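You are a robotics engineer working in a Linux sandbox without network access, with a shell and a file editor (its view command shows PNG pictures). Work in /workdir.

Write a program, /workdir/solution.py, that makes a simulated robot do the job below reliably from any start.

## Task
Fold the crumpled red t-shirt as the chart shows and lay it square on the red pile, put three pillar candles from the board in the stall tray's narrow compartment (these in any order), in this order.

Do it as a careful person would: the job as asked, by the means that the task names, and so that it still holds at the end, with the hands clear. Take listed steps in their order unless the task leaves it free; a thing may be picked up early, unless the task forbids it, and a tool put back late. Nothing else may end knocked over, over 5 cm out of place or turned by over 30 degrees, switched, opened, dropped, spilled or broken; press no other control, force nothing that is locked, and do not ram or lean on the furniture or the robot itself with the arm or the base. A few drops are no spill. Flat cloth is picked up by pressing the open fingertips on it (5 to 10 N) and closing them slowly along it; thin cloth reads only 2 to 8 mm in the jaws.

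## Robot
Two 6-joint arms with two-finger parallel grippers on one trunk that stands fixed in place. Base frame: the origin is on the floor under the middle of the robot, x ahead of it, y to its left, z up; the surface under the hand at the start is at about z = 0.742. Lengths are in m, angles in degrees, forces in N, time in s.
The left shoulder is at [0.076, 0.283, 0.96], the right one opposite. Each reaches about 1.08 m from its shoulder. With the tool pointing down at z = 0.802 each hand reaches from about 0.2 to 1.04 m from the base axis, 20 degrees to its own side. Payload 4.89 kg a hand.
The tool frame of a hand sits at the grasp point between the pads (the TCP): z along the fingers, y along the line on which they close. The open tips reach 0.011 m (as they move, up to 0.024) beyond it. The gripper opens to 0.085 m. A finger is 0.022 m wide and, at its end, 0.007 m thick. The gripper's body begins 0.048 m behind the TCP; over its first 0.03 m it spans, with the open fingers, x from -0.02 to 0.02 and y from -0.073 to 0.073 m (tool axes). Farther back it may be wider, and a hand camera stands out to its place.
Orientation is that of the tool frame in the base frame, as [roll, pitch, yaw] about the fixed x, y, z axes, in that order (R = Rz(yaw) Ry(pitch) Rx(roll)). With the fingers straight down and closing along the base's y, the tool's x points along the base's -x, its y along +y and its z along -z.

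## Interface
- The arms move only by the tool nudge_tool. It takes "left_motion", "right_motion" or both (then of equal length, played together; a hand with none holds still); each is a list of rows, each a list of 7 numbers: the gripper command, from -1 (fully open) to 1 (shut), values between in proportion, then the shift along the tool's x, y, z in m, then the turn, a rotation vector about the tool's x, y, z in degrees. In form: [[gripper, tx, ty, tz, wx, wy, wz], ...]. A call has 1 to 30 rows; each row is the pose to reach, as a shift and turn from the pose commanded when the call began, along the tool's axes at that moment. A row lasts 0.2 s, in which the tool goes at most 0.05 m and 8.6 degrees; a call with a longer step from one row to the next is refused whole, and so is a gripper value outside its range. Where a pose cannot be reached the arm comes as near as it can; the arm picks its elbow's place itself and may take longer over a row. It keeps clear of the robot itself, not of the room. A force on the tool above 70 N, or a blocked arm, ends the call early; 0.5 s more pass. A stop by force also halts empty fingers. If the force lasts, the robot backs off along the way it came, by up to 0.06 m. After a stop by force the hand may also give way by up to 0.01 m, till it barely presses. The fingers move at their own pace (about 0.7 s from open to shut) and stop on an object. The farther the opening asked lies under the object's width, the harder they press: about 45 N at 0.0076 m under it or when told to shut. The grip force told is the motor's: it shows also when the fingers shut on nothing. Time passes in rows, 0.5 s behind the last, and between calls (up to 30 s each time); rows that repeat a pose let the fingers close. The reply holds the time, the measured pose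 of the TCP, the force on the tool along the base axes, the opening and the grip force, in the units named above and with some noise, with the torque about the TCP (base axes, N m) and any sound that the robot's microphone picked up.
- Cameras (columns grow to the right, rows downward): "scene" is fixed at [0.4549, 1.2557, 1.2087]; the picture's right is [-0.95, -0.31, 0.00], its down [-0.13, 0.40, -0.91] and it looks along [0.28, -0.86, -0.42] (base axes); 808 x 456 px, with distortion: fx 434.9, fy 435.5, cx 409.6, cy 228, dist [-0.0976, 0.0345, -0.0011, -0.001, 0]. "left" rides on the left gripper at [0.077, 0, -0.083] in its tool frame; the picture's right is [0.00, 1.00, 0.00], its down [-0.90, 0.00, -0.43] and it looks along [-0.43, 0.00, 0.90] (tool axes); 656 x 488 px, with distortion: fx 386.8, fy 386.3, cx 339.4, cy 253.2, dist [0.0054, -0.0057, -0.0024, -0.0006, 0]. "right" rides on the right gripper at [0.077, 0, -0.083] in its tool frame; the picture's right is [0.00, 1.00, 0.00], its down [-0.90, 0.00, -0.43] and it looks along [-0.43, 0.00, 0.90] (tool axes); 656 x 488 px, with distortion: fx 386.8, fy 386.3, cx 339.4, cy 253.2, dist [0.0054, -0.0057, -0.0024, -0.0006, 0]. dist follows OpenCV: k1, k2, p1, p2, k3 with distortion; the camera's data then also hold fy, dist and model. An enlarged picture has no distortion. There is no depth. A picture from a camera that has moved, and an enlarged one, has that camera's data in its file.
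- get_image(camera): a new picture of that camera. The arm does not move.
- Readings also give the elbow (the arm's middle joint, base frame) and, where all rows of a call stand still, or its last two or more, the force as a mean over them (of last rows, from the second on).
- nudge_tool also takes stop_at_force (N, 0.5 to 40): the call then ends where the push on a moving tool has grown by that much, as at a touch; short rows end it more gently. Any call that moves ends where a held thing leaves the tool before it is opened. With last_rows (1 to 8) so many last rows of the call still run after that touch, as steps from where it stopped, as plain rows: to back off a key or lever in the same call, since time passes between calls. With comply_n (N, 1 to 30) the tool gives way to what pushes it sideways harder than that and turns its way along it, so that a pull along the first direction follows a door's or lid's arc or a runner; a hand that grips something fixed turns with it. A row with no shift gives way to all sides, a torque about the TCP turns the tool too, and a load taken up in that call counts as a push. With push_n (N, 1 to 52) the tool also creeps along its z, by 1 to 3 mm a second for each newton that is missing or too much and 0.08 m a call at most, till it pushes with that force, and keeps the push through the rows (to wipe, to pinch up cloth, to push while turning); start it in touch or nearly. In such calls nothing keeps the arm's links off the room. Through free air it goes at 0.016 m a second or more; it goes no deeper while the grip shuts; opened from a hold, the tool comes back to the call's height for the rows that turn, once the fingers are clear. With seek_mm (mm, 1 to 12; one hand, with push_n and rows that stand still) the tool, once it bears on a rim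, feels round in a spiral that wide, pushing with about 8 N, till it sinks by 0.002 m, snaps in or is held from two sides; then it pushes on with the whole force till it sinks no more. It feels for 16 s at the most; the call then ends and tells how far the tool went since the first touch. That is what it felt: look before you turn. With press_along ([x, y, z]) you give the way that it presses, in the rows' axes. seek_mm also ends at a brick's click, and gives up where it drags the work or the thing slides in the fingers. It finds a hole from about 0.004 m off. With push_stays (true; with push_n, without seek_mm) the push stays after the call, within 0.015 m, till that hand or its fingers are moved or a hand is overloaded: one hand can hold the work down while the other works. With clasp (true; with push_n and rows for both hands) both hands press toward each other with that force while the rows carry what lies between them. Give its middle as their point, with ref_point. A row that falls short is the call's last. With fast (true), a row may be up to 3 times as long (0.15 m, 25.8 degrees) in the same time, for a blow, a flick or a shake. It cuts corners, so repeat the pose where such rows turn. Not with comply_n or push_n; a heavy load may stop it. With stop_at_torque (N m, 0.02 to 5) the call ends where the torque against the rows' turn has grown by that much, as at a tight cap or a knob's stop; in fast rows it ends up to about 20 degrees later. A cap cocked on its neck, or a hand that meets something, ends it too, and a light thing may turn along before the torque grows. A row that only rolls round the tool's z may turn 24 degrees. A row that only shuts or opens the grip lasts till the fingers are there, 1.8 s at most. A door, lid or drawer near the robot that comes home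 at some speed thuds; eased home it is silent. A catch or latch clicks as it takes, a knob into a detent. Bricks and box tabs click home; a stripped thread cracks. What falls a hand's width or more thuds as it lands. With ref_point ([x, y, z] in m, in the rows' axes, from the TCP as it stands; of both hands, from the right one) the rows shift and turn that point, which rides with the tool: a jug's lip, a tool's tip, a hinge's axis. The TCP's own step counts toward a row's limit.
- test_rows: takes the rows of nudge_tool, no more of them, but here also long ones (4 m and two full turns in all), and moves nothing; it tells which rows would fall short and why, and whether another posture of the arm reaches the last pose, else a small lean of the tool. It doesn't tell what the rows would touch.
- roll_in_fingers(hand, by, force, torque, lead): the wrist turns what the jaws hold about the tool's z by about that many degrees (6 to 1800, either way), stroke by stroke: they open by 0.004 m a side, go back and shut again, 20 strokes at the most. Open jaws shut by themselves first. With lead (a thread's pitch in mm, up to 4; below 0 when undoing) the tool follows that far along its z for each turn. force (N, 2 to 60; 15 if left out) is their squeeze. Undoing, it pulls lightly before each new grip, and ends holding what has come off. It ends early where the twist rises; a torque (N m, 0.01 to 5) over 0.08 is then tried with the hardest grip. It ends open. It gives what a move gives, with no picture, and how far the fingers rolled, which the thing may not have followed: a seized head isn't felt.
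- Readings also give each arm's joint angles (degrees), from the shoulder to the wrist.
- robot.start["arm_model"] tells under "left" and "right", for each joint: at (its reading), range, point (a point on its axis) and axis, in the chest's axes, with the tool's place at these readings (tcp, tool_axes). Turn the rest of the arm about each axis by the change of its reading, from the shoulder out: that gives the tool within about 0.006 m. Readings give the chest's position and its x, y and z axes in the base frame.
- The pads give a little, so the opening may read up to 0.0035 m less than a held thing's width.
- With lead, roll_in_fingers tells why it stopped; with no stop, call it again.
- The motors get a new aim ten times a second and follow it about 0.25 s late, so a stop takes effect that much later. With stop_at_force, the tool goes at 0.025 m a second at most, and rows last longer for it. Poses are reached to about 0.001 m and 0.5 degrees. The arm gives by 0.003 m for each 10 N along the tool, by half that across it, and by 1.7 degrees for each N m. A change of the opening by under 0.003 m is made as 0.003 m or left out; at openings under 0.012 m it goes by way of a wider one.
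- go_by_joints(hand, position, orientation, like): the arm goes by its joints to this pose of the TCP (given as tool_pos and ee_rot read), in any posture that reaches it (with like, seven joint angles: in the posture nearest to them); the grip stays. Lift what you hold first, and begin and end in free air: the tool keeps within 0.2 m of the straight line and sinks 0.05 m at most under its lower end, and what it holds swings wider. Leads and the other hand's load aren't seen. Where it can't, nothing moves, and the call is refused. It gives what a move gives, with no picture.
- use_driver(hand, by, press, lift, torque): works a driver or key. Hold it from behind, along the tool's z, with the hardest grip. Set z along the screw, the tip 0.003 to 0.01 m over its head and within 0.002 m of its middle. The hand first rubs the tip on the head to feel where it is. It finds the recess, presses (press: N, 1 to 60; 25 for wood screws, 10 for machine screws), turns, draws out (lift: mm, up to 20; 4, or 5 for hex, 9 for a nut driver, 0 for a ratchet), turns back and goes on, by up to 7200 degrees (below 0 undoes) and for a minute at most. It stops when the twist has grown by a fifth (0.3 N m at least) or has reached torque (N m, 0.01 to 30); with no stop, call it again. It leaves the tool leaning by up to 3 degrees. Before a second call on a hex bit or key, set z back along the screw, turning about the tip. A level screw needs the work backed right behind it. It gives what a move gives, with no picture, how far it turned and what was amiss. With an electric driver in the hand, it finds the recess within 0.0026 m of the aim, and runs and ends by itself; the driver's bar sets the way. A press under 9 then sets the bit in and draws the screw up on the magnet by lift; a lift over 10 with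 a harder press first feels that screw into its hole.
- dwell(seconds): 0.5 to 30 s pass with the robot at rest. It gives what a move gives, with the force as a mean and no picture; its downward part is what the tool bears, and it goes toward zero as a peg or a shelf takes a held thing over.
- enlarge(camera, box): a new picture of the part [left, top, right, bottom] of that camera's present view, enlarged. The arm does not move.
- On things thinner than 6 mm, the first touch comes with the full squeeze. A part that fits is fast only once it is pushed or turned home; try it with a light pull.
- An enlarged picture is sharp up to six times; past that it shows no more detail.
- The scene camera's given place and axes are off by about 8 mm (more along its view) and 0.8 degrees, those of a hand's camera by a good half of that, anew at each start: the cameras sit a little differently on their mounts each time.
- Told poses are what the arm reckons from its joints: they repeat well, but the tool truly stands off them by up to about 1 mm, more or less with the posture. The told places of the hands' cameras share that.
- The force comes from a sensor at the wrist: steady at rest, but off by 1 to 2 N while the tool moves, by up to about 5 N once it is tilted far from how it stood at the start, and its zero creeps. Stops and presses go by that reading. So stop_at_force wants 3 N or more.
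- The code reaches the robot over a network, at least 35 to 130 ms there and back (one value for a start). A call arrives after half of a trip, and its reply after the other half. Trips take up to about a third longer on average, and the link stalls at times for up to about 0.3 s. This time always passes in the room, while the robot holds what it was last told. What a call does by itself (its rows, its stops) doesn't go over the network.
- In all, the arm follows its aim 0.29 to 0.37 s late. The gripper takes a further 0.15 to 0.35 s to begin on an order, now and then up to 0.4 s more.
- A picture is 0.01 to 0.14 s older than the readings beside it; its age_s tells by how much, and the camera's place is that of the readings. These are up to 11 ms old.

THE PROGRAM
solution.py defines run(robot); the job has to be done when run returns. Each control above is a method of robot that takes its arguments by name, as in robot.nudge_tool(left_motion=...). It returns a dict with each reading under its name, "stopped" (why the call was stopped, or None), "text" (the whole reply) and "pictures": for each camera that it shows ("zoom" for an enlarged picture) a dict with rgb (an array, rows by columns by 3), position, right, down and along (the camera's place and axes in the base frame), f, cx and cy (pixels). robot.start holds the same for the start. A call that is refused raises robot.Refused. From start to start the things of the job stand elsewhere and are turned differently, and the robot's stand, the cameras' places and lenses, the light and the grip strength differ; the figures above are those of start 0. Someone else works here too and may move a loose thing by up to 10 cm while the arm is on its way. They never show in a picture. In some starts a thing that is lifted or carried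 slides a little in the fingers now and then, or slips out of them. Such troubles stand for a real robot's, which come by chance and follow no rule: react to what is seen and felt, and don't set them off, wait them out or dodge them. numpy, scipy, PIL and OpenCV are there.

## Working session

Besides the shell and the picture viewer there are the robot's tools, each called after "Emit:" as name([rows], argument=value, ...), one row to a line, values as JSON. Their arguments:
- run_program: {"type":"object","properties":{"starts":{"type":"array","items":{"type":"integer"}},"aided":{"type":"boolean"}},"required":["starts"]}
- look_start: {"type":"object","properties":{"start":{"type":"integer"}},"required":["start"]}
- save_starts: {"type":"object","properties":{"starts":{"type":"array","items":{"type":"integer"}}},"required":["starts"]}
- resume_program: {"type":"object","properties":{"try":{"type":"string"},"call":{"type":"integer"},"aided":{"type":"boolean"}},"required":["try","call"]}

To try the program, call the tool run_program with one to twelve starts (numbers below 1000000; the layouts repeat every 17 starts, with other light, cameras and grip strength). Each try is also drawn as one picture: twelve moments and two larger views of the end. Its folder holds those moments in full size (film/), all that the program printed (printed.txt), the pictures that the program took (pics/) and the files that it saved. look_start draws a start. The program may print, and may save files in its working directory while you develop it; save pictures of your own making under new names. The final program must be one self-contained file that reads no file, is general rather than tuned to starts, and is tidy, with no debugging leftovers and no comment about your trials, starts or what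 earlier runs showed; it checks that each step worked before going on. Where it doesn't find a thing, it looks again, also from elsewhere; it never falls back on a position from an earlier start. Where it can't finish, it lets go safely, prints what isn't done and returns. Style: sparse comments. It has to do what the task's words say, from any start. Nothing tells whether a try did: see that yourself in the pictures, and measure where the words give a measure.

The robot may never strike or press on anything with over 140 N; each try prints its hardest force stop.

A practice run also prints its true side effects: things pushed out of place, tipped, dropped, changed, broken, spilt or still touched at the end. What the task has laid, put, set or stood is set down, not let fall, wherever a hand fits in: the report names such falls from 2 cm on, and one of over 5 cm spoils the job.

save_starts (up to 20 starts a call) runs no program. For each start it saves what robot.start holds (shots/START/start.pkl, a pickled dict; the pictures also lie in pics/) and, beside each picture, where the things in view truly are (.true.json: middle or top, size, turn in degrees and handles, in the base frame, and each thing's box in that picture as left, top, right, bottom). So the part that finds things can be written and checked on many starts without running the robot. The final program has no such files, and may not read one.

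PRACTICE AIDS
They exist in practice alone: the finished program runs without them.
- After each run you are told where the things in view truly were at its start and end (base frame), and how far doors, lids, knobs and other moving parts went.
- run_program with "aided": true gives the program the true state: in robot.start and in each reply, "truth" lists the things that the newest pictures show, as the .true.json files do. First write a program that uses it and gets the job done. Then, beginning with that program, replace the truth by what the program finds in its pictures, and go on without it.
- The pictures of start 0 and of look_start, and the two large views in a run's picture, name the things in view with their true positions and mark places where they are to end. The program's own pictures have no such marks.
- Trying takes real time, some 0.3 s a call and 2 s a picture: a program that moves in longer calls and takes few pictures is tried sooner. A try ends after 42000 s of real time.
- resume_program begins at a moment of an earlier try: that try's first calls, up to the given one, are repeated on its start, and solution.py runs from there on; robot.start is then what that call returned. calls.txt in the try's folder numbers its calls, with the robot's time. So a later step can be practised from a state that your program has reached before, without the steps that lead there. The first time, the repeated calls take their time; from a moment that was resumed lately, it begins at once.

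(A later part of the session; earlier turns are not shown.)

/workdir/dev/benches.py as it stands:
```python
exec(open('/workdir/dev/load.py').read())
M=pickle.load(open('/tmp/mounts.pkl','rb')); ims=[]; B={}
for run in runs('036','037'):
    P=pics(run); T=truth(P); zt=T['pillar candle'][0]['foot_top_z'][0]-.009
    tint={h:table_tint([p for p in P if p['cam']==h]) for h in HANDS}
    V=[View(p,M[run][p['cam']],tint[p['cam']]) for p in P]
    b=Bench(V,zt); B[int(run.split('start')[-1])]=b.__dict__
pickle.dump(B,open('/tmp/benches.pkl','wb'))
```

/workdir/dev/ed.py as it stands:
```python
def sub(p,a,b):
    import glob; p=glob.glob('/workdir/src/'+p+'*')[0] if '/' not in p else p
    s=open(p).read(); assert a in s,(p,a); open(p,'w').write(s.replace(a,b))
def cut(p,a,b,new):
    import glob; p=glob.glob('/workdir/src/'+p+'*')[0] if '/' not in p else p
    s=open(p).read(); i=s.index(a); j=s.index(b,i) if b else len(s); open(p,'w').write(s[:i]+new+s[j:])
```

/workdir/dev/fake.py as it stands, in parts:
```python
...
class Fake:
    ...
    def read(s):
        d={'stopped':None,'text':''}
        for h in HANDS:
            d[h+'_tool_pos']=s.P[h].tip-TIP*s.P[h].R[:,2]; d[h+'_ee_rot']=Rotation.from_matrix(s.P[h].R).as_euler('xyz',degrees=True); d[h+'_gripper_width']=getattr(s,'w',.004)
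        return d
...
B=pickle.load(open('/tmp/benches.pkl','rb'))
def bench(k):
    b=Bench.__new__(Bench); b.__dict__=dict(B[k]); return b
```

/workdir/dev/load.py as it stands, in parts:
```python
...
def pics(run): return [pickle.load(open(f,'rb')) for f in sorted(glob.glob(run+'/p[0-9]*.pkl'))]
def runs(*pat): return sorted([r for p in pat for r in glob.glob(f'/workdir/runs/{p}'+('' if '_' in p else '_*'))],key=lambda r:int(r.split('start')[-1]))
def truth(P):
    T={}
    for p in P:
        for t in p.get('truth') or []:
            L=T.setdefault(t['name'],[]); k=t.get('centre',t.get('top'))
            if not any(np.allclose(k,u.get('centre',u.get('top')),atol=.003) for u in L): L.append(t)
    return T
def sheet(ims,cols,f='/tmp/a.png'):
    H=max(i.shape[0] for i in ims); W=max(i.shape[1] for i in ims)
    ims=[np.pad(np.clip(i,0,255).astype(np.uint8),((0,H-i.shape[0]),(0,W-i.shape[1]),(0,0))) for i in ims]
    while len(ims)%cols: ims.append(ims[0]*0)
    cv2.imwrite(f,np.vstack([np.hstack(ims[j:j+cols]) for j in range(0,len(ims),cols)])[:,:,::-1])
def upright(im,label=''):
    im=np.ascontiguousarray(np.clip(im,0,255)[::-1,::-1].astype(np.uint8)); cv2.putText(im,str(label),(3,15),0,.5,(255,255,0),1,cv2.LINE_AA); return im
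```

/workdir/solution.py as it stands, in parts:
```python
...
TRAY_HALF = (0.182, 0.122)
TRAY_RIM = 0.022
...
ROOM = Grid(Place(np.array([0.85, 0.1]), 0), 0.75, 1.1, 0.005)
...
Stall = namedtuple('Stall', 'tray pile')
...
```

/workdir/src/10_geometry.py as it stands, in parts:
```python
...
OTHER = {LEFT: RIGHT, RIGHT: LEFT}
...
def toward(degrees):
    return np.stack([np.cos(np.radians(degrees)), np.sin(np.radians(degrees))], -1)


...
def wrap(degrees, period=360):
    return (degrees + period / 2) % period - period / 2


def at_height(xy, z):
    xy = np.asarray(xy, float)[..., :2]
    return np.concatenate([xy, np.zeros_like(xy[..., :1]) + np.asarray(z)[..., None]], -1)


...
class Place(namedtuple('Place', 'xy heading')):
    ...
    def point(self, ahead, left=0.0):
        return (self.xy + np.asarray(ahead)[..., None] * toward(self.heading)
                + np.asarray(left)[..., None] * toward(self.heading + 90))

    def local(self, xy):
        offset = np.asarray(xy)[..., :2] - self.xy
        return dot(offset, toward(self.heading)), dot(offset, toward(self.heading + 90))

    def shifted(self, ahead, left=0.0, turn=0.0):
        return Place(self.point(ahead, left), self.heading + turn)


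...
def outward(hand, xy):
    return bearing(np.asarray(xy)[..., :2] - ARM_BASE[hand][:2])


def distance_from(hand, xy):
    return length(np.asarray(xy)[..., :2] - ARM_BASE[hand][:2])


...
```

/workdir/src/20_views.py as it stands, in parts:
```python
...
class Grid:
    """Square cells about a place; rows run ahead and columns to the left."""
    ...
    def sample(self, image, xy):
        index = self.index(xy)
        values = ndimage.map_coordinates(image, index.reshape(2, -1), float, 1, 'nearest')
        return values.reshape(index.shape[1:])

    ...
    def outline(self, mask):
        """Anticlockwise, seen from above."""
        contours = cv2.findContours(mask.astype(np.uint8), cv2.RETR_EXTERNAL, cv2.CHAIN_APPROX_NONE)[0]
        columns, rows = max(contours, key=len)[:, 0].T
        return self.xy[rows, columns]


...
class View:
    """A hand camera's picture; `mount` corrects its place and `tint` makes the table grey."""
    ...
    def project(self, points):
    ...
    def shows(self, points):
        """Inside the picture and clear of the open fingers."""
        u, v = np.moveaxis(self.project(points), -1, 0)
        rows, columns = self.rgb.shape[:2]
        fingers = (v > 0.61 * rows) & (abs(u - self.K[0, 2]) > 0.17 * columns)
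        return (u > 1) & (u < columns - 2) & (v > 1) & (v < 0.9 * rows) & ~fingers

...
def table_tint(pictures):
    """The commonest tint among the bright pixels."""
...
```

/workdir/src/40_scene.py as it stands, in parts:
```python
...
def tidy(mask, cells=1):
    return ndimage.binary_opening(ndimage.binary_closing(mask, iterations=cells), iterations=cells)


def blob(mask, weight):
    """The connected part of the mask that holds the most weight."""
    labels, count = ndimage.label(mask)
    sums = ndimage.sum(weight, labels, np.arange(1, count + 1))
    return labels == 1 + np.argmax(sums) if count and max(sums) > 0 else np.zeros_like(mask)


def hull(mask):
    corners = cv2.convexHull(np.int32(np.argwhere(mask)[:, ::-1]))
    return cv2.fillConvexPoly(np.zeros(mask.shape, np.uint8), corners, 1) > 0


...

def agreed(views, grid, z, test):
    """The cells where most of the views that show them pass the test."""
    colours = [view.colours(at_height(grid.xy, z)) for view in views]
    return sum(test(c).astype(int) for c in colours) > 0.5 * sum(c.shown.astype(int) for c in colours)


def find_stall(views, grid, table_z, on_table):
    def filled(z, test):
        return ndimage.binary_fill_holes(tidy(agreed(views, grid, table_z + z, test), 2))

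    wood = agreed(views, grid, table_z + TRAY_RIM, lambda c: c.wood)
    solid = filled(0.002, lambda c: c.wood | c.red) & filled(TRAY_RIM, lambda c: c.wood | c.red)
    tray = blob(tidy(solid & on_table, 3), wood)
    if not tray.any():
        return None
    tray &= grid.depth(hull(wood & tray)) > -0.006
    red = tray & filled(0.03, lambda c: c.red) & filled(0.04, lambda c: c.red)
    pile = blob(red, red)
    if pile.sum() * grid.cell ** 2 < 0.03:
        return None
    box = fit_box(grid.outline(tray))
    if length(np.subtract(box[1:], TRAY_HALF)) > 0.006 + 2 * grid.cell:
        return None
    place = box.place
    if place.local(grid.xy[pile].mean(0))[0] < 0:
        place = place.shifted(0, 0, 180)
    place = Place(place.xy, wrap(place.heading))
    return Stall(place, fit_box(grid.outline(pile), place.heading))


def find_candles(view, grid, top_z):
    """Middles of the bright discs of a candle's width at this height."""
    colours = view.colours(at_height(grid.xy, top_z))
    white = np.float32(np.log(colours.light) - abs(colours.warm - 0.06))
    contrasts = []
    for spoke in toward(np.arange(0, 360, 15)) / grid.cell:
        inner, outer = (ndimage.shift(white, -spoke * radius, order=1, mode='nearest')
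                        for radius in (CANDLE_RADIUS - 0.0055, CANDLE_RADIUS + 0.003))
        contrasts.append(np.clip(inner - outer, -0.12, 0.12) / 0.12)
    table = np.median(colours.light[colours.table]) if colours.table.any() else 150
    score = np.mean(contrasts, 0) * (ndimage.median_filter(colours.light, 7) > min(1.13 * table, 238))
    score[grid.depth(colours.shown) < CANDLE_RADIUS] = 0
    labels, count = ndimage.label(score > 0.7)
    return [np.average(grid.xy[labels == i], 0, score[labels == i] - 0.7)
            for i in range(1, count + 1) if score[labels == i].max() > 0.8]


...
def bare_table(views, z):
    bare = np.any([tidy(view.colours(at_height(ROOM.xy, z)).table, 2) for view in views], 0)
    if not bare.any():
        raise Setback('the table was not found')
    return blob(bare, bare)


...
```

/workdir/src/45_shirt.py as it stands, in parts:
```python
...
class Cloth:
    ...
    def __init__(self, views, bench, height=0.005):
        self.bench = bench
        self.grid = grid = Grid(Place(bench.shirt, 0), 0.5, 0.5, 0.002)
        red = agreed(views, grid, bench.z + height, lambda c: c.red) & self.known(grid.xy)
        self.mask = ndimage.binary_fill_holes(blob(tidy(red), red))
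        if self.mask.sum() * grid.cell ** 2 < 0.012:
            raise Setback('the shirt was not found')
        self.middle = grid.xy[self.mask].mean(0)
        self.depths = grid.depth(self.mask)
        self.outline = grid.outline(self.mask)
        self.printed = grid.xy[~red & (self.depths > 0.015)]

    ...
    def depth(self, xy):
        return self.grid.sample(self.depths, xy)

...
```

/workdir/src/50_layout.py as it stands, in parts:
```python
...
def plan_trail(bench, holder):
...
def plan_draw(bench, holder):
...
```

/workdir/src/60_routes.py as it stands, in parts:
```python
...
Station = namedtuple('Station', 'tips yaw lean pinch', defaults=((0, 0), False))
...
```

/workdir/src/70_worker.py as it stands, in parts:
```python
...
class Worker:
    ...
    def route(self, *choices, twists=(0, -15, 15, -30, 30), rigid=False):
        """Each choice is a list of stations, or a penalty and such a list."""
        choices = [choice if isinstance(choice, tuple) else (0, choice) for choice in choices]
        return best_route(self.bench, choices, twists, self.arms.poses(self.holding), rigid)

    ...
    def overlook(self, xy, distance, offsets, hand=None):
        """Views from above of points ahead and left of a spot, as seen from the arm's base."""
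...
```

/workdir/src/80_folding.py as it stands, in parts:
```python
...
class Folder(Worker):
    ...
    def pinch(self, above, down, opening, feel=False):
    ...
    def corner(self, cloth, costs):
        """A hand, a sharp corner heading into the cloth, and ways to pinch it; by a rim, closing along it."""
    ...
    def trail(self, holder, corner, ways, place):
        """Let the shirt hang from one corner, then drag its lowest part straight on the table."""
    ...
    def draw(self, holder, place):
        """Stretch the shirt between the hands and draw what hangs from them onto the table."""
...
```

```bash
cd /workdir && cat > /tmp/s.py <<'E'
exec(open('/workdir/dev/load.py').read())
M=pickle.load(open('/tmp/mounts.pkl','rb')); ims=[]
_fb=fit_box
def fit_box(o,h=None):
    b=_fb(o,h); print('   box',b.place.xy,round(b.place.heading,1),np.round(b[1:],4),end=''); return b
for run in runs('036','037'):
    P=pics(run); T=truth(P); zt=T['pillar candle'][0]['foot_top_z'][0]-.009
    tint={h:table_tint([p for p in P if p['cam']==h]) for h in HANDS}
    V=[View(p,M[run][p['cam']],tint[p['cam']]) for p in P]
    edge=ROOM.depth(hull(bare_table(V,zt)))
    print(run[-7:],end=''); s=find_stall(V,ROOM,zt,edge>-.08); print(s is not None)
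q=pics('runs/032_start37')[-1]; im=q['rgb']+4.; im/=table_tint([q])
for name,(x,y) in dict(flame=(326,230),comp=(330,30),rim=(223,30),div=(420,66),far=(330,333),shade=(430,322)).items():
    r,g,b=im[y,x]; print(name,np.log(r/g).round(2),np.log(b/g).round(2),g)
E
python3 /tmp/s.py
```

```text
_start0False
_start1   box [0.5873 0.4028] 4.7 [0.1474 0.1192]False
_start2   box [0.8772 0.204 ] 168.4 [0.1787 0.1185]   box [0.9031 0.196 ] -11.4 [0.1096 0.0967]True
_start3   box [0.5606 0.4595] 180.4 [0.1757 0.1195]   box [0.5931 0.4585] 0.8 [0.1118 0.0995]True
_start4   box [0.675  0.4426] 160.9 [0.173  0.1172]   box [0.7065 0.4219] -20.6 [0.1085 0.0898]True
_start5   box [1.0909 0.4018] 129.2 [0.1712 0.1202]   box [1.0995 0.3837] -52.3 [0.1108 0.1032]True
_start6   box [0.9105 0.3629] 140.0 [0.174  0.1074]False
_start7   box [0.5187 0.3215] 9.1 [0.1798 0.1197]   box [0.548  0.3254] 8.3 [0.1107 0.0999]True
_start8   box [0.5881 0.7984] 172.9 [0.152  0.1196]False
_start9   box [0.8453 0.1482] 169.6 [0.1794 0.1188]   box [0.8722 0.1415] -11.1 [0.1105 0.0979]True
start10   box [0.9371 0.3233] 131.5 [0.1578 0.1177]False
start11False
start12   box [0.5855 0.4622] 164.7 [0.1584 0.1189]False
start13   box [0.5446 0.4138] 20.1 [0.1791 0.1192]   box [0.5726 0.4235] 19.1 [0.1107 0.0995]True
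start14   box [0.9173 0.2843] 160.1 [0.1785 0.1183]   box [0.9423 0.2739] -20.2 [0.1104 0.0989]True
start15   box [0.8469 0.1813] 160.4 [0.1795 0.1188]   box [0.8731 0.1706] -20.4 [0.1107 0.0985]True
start16   box [0.4711 0.3978] 20.5 [0.1789 0.1191]   box [0.4976 0.4072] 20.0 [0.1108 0.0995]True
flame 0.27 -0.81 179.0
comp 0.2 -0.22 171.0
rim 0.17 -0.18 192.0
div 0.23 -0.23 137.0
far 0.18 -0.18 182.0
shade 0.21 -0.17 116.0
```

```bash
cd /workdir && cat > /tmp/e.py <<'E'
exec(open('/workdir/dev/ed.py').read())
cut('40','def find_stall(','def find_candles(','''def find_stall(views, grid, table_z, allowed):
    def filled(z, test):
        return ndimage.binary_fill_holes(tidy(agreed(views, grid, table_z + z, test), 2))

    wood = agreed(views, grid, table_z + TRAY_RIM, lambda c: c.wood)
    solid = filled(0.002, lambda c: c.wood | c.red) & filled(TRAY_RIM, lambda c: c.wood | c.red)
    tray = blob(tidy(solid & allowed, 3), wood)
    red = tray & filled(0.03, lambda c: c.red) & filled(0.04, lambda c: c.red)
    pile = blob(red, red)
    if pile.sum() * grid.cell ** 2 < 0.03 or (tray & ~pile).sum() * grid.cell ** 2 < 0.005:
        return None
    place = fit_box(grid.outline(hull(tray))).place
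    heading = wrap(place.heading + 180 * (place.local(grid.xy[pile].mean(0))[0] < 0))
    rim = grid.outline(hull(tray & ~pile))
    box = fit_box(rim[grid.sample(grid.depth(pile), rim) < -0.004], heading)
    if abs(box.left - TRAY_HALF[1]) > 0.012 or box.ahead > TRAY_HALF[0] + 0.012:
        return None
    # The pile may hide the far rim.
    place = box.place.shifted(np.subtract(*TRAY_HALF) + box.left - box.ahead)
    return Stall(place, fit_box(grid.outline(pile), place.heading))


''')
E
python3 /tmp/e.py; sed -i 's/print(s is not None)/print(s and (s.tray.point(COMPARTMENT)-T["stall tray'"'"'s narrow compartment"][0]["top"][:2]))/' /tmp/s.py; python3 /tmp/s.py | cut -c1-7,53-; python3 dev/benches.py; python3 - <<'E'
exec(open('/workdir/dev/fake.py').read())
for k in B: b=bench(k); print(k,np.round(b.candles,3).tolist(), b.stall.tray.xy.round(2), round(b.stall.tray.heading))
E
```

```text
_start0
_start1box [0.5924 0.4033] 5.5 [0.1559 0.1215]   box [0.6299 0.4055] 3.9 [0.0926 0.0998][-0.0016 -0.0031]
_start2  box [0.877  0.2043] -11.4 [0.1808 0.1208]   box [0.9031 0.196 ] -11.4 [0.1096 0.0967][-0.0022 -0.0022]
_start3  box [0.5608 0.4598] 0.4 [0.1808 0.1197]   box [0.5931 0.4585] 0.8 [0.1118 0.0995][-0.0032  0.0007]
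_start4  box [0.6804 0.4428] -18.7 [0.1796 0.1209]   box [0.7065 0.4219] -20.6 [0.1085 0.0898][-0.0028 -0.0024]
_start5  box [1.0879 0.4056] -50.7 [0.1777 0.122 ]   box [1.0995 0.3837] -52.3 [0.1108 0.1032][ 0.0054 -0.0104]
_start6  box [0.9133 0.3766] -40.6 [0.1824 0.1211]   box [0.932  0.3465] -42.4 [0.1061 0.0918][-0.0009  0.0022]
_start7box [0.519  0.3215] 9.2 [0.1818 0.1221]   box [0.548  0.3254] 8.3 [0.1107 0.0999][ 0.0012 -0.0004]
_start8  box [0.6015 0.7964] -7.4 [0.1675 0.1217]   box [0.6316 0.7892] -4.6 [0.0994 0.1017][-0.0003 -0.0009]
_start9  box [0.8452 0.1487] -10.4 [0.1813 0.1215]   box [0.8722 0.1415] -11.1 [0.1105 0.0979][-0.0013 -0.0004]
start10  box [0.9248 0.3403] -49.0 [0.18   0.1207]   box [0.9393 0.3076] -51.0 [0.1039 0.0934][-0.0002 -0.0036]
start11
start12  box [0.5934 0.4599] -15.4 [0.1686 0.1211]   box [0.6234 0.4483] -12.7 [0.1016 0.1012][-0.0015 -0.0022]
start13 box [0.5449 0.414 ] 20.2 [0.1813 0.1213]   box [0.5726 0.4235] 19.1 [0.1107 0.0995][-0.0002  0.0003]
start14  box [0.9178 0.2853] -20.3 [0.1802 0.1215]   box [0.9423 0.2739] -20.2 [0.1104 0.0989][0.002  0.0009]
start15  box [0.847  0.1816] -19.8 [0.1815 0.1214]   box [0.8731 0.1706] -20.4 [0.1107 0.0985][-0.0006 -0.0006]
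start16 box [0.4714 0.3981] 20.6 [0.1806 0.1215]   box [0.4976 0.4072] 20.0 [0.1108 0.0995][ 0.0014 -0.0021]
flame 0
comp 0.
rim 0.1
div 0.2
far 0.1
shade 0Traceback (most recent call last):
  File "/workdir/dev/benches.py", line 7, in <module>
    b=Bench(V,zt); B[int(run.split('start')[-1])]=b.__dict__
  File "/workdir/src/40_scene.py", line 123, in __init__
    raise Setback('the stall tray was not found')
Setback: the stall tray was not found
Traceback (most recent call last):
  File "<stdin>", line 2, in <module>
AttributeError: 'Bench' object has no attribute 'candles'
```

```bash
cd /workdir && cat > /tmp/s2.py <<'E'
exec(open('/workdir/dev/fake.py').read())
M=pickle.load(open('/tmp/mounts.pkl','rb')); ims=[]
for run in runs('036','037'):
    k=int(run.split('start')[-1])
    if k not in (0,11,1,8): continue
    P=pics(run); T=truth(P); zt=T['pillar candle'][0]['foot_top_z'][0]-.009
    tint={h:table_tint([p for p in P if p['cam']==h]) for h in HANDS}
    V=[View(p,M[run][p['cam']],tint[p['cam']]) for p in P]
    g=Grid(B[k]['stall'].tray,.24,.18,.0025); pts=at_height(g.xy,zt+.022)
    for v in V: ims.append(upright(cv2.remap(v.rgb,v.project(pts).astype(np.float32),None,1)*(.4+.6*v.shows(pts))[...,None],k))
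    ims.append(upright(np.dstack([agreed(V,g,zt+.022,lambda c:c.red),agreed(V,g,zt+.022,lambda c:c.wood),agreed(V,g,zt+.022,lambda c:c.wood|c.red)])*255))
sheet(ims,9)
E
python3 /tmp/s2.py
```

```text
(no output)
```

View /tmp/a.png

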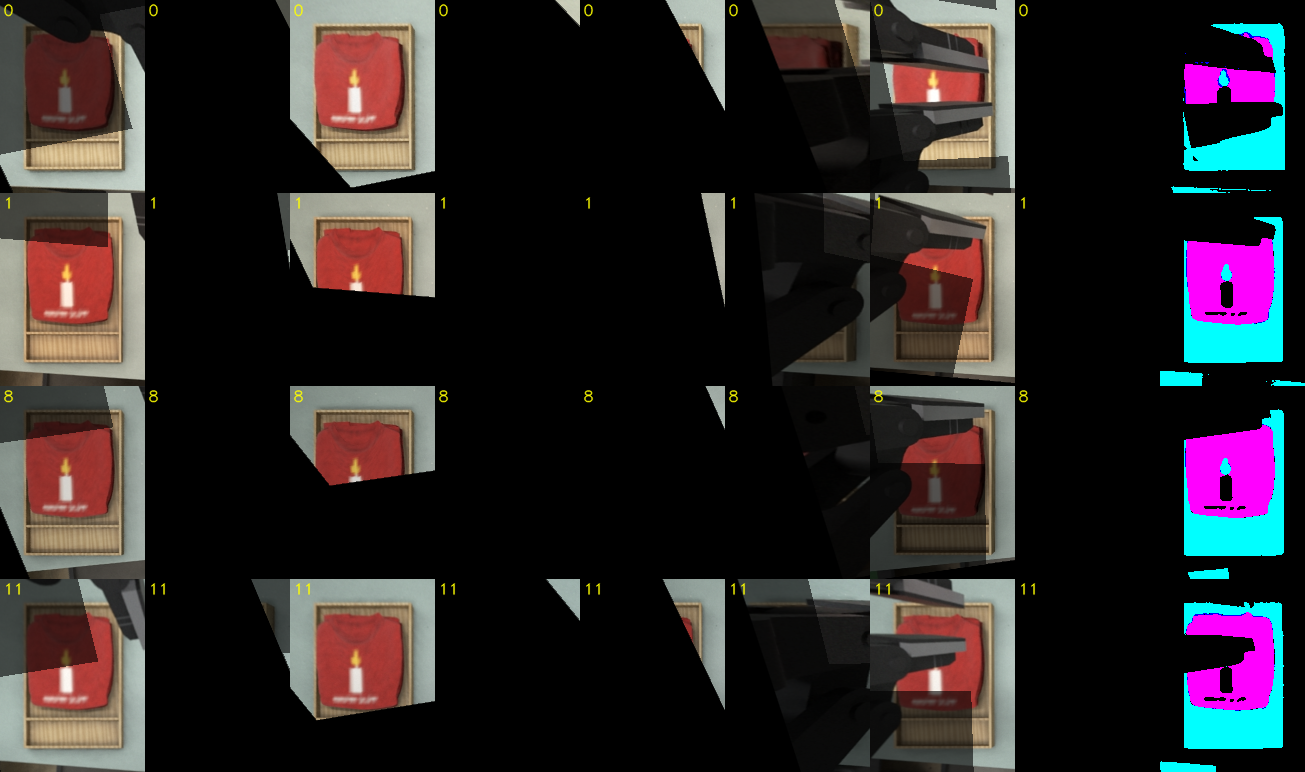

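```bash
cd /workdir && cat > /tmp/e.py <<'E'
exec(open('/workdir/dev/ed.py').read())
cut('40','def agreed(','def find_stall(','''def agreed(views, grid, z, test, share=0.49):
    """The cells that pass the test in more than this share of the views that show them."""
    colours = [view.colours(at_height(grid.xy, z)) for view in views]
    return sum(test(c).astype(int) for c in colours) > share * sum(c.shown.astype(int) for c in colours)


''')
sub('45',"lambda c: c.red) & self.known","lambda c: c.red, 0.9) & self.known")
E
python3 /tmp/e.py; python3 /tmp/s.py | cut -c1-7,53- | head -17; python3 dev/benches.py; python3 - <<'E'
exec(open('/workdir/dev/fake.py').read())
for k in B: b=bench(k); print(k,np.round(b.candles,3).tolist(), b.stall.tray.xy.round(2), round(b.stall.tray.heading))
E
cat > /tmp/t1.py <<'E'
exec(open('/workdir/dev/fake.py').read())
class C:
    def __init__(s,xy,h): s.outline=np.array([xy]); s.h=h; s.middle=xy
    def corners(s): return toward(np.array([s.h])),np.array([.5])
for k in map(int,sys.argv[1:] or B):
    b=bench(k)
    for h in HANDS:
        D=plan_draw(b,h);c,T=plan_trail(b,h); d=distance_from(h,b.shirt)
        print(k,h,'heap %.2f'%d,'cost %.1f'%c,T.xy.round(2),round(T.heading),'draw',D.xy.round(2),round(D.heading),end=' ')
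        f=Folder(Fake()); f.bench=b; f.look=lambda h:None; t0=time.time()
        try:
            xy=b.shirt-.06*toward(outward(h,b.shirt)) if d<1.08 else D.point(-.3)
            f.trail(*f.corner(C(xy,k*47.),{h:0}),T); o=OTHER[h]; print('%.1fs'%(time.time()-t0))
            f.overlook(T.xy,.42,[(-.03,0)],o)
            a,dn=f.route([Station({o:at_height(T.xy,b.z+z)},T.heading,pinch=True) for z in(.06,.012)]); f.pinch(a,dn,.04,True)
            f.draw(h,D)
        except Setback as e:
            import traceback; print('   FAIL',e,[(x.name,x.lineno) for x in traceback.extract_tb(e.__traceback__)])
        b.shirt=B[k]['shirt']
E
python3 /tmp/t1.py
```

```text
_start0  box [0.8295 0.7085] -11.8 [0.1814 0.1221]   box [0.8562 0.6992] -11.7 [0.1111 0.1019][0.0002 0.0007]
_start1box [0.6184 0.4056] 5.0 [0.1834 0.1216]   box [0.6477 0.407 ] 3.5 [0.1105 0.0998][-0.0028 -0.002 ]
_start2  box [0.8769 0.2048] -11.5 [0.181  0.1213]   box [0.9029 0.1967] -11.2 [0.111  0.0976][-0.0019 -0.0016]
_start3box [0.5625 0.4582] 1.0 [0.1824 0.1208]   box [0.5928 0.458 ] 1.1 [0.1122 0.0997][-0.0021 -0.0023]
_start4  box [0.682  0.4424] -18.9 [0.182  0.1211]   box [0.7096 0.4309] -19.1 [0.1124 0.0999][-0.003  -0.0016]
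_start5  box [1.0848 0.4093] -50.8 [0.1826 0.122 ]   box [1.099  0.3843] -52.2 [0.112  0.1039][-0.0004 -0.0026]
_start6  box [0.9134 0.3772] -40.4 [0.1827 0.1216]   box [0.9334 0.3568] -42.1 [0.1119 0.1008][-0.0011  0.0022]
_start7box [0.5191 0.3212] 9.3 [0.1818 0.1224]   box [0.5474 0.3252] 8.7 [0.1118 0.1   ][ 0.0016 -0.0009]
_start8  box [0.616  0.7948] -7.5 [0.1821 0.1218]   box [0.6439 0.7888] -8.3 [0.1116 0.1006][-0.0001 -0.0004]
_start9  box [0.8454 0.1485] -10.4 [0.1816 0.1219]   box [0.872  0.1427] -11.2 [0.1112 0.0998][-0.001  -0.0004]
start10  box [0.9252 0.3433] -49.2 [0.1821 0.1233]   box [0.9404 0.3179] -51.0 [0.1112 0.1015][ 0.0009 -0.0006]
start11  box [0.7022 0.4096] -9.1 [0.1852 0.1219]   box [0.7277 0.4036] -9.1 [0.1115 0.1003][-0.0012  0.0019]
start12  box [0.6061 0.4566] -15.6 [0.1817 0.1213]   box [0.6335 0.4469] -15.6 [0.1116 0.1004][-0.001  -0.0015]
start13 box [0.5452 0.4141] 20.2 [0.1816 0.1214]   box [0.5726 0.423 ] 19.4 [0.111  0.0999][-0.0001  0.0002]
start14  box [0.9168 0.2859] -20.0 [0.1815 0.1219]   box [0.9422 0.2746] -19.5 [0.1112 0.1001][-0.0002  0.001 ]
start15  box [0.847  0.1816] -19.9 [0.1815 0.1215]   box [0.8734 0.1704] -19.8 [0.1113 0.0994][-0.0003 -0.0004]
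start16 box [0.4718 0.398 ] 20.5 [0.181  0.1218]   box [0.4983 0.4054] 20.3 [0.1108 0.1012][ 0.0018 -0.0023]
0 [[0.54, 0.058], [0.589, 0.11], [0.638, 0.162]] [0.83 0.71] -12
1 [[0.528, -0.226], [0.561, -0.29], [0.592, -0.355]] [0.62 0.41] 5
2 [[0.64, -0.544], [0.668, -0.478], [0.691, -0.413]] [0.88 0.2 ] -11
3 [[0.458, -0.19], [0.529, -0.193], [0.387, -0.191]] [0.56 0.46] 1
4 [[0.453, -0.189], [0.516, -0.155], [0.391, -0.224]] [0.68 0.44] -19
5 [[0.428, -0.081], [0.499, -0.075], [0.57, -0.07]] [1.08 0.41] -51
6 [[0.384, -0.16], [0.449, -0.192], [0.513, -0.223], [0.939, -0.24]] [0.91 0.38] -40
7 [[0.463, -0.226], [0.512, -0.275], [0.559, -0.333]] [0.52 0.32] 9
8 [[0.516, 0.087], [0.576, 0.127], [0.457, 0.044], [0.91, 0.333]] [0.62 0.79] -8
9 [[0.55, -0.404], [0.562, -0.474], [0.575, -0.545]] [0.85 0.15] -10
10 [[0.475, -0.201], [0.538, -0.166], [0.413, -0.237]] [0.93 0.34] -49
11 [[0.425, -0.13], [0.431, -0.202], [0.438, -0.275]] [0.7  0.41] -9
12 [[0.436, -0.242], [0.366, -0.233]] [0.61 0.46] -16
13 [[0.511, -0.192], [0.504, -0.337], [0.507, -0.266]] [0.55 0.41] 20
14 [[0.808, -0.422], [0.799, -0.498], [0.816, -0.356]] [0.92 0.29] -20
15 [[0.674, -0.376], [0.689, -0.447], [0.703, -0.517]] [0.85 0.18] -20
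16 [[0.581, -0.312], [0.826, 0.292], [0.59, -0.383], [0.599, -0.455]] [0.47 0.4 ] 21
0 left heap 0.89 cost 1.2 [0.73 0.29] 124 draw [0.81 0.34] -13 1.2s
0 right heap 0.87 cost 13.2 [0.79 0.2 ] -40 draw [0.86 0.33] -44 3.0s
   SLACK -0.004 [(array([0.95, 0.59, 0.77]), array([14.86,  0.74,  0.02, 16.79, 14.98, 75.98]), np.float64(0.06992238067271783)), (array([0.56, 0.37, 0.98]), array([ 50.68,   0.67,   0.13,  46.58,  -3.32, -86.86]), np.float64(0.12335323768344691))] follow draw
1 left heap 1.10 cost 0.0 [0.7  0.03] 90 draw [ 0.8  -0.03] 0 0.9s
1 right heap 0.85 cost 0.0 [0.68 0.06] -90 draw [0.84 0.1 ] -10 2.2s
2 left heap 1.36 cost 0.3 [ 0.71 -0.11] 71 draw [ 0.93 -0.13] 24 1.7s
2 right heap 0.95 cost 0.0 [ 0.74 -0.12] -94 draw [ 0.89 -0.14] -5 2.7s
3 left heap 1.01 cost 0.0 [0.64 0.1 ] 90 draw [0.78 0.09] 20 1.8s
3 right heap 0.76 cost 0.0 [0.66 0.09] -90 draw [0.77 0.08] -11 2.1s
4 left heap 0.99 cost 0.0 [0.71 0.04] 90 draw [0.79 0.08] 18 1.7s
4 right heap 0.72 cost 0.0 [0.69 0.06] -90 draw [0.82 0.07] -20 2.1s
5 left heap 1.02 cost 0.0 [0.75 0.  ] 90 draw [0.88 0.01] -3 2.7s
5 right heap 0.65 cost 0.0 [0.75 0.  ] -90 draw [0.91 0.08] -27 3.7s
6 left heap 1.02 cost 0.0 [0.75 0.04] 90 draw [0.84 0.01] 0 2.7s
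6 right heap 0.66 cost 0.0 [0.68 0.04] -90 draw [0.81 0.04] -17 1.9s
7 left heap 1.10 cost 0.0 [ 0.72 -0.02] 90 draw [0.77 0.03] 25 1.6s
7 right heap 0.82 cost 0.0 [ 0.69 -0.01] -90 draw [0.79 0.03] -12 1.9s
8 left heap 0.83 cost 0.9 [0.53 0.4 ] 93 draw [0.75 0.4 ] -13 0.7s
8 right heap 0.90 cost 26.5 [0.72 0.26] -33 draw [0.77 0.38] -26 2.3s
9 left heap 1.38 cost 0.7 [ 0.72 -0.16] 57 draw [ 0.9  -0.16] 19 1.7s
9 right heap 0.89 cost 0.1 [ 0.7  -0.18] -89 draw [ 0.85 -0.2 ] -24 1.8s
10 left heap 1.08 cost 0.0 [0.74 0.02] 90 draw [ 0.86 -0.06] 0 1.7s
10 right heap 0.68 cost 0.0 [ 0.74 -0.  ] -90 draw [0.8  0.02] -27 1.9s
11 left heap 1.00 cost 0.0 [0.65 0.03] 90 draw [0.82 0.01] 2 1.5s
11 right heap 0.65 cost 0.0 [0.62 0.05] -90 draw [0.82 0.06] -25 1.3s
12 left heap 1.01 cost 0.0 [0.59 0.02] 90 draw [0.77 0.01] 15 2.4s
12 right heap 0.66 cost 0.0 [0.66 0.03] -90 draw [0.77 0.1 ] -31 1.7s
13 left heap 1.04 cost 0.0 [0.7  0.06] 90 draw [0.78 0.03] 23 2.7s
13 right heap 0.73 cost 0.0 [0.7  0.04] -90 draw [0.78 0.06] -20 2.3s
14 left heap 1.42 cost 0.3 [ 0.8  -0.03] 70 draw [ 0.95 -0.04] 18 1.8s
14 right heap 1.05 cost 0.1 [ 0.8  -0.05] -91 draw [ 0.93 -0.07] -6 3.1s
15 left heap 1.37 cost 0.8 [ 0.7 -0.1] 77 draw [ 0.91 -0.14] 19 1.7s
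15 right heap 0.95 cost 0.3 [ 0.75 -0.13] -70 draw [ 0.89 -0.15] -20 2.3s
16 left heap 1.13 cost 0.0 [ 0.58 -0.  ] 90 draw [ 0.78 -0.01] 23 0.8s
16 right heap 0.84 cost 0.0 [0.53 0.03] -90 draw [0.76 0.06] 0 1.8s
```

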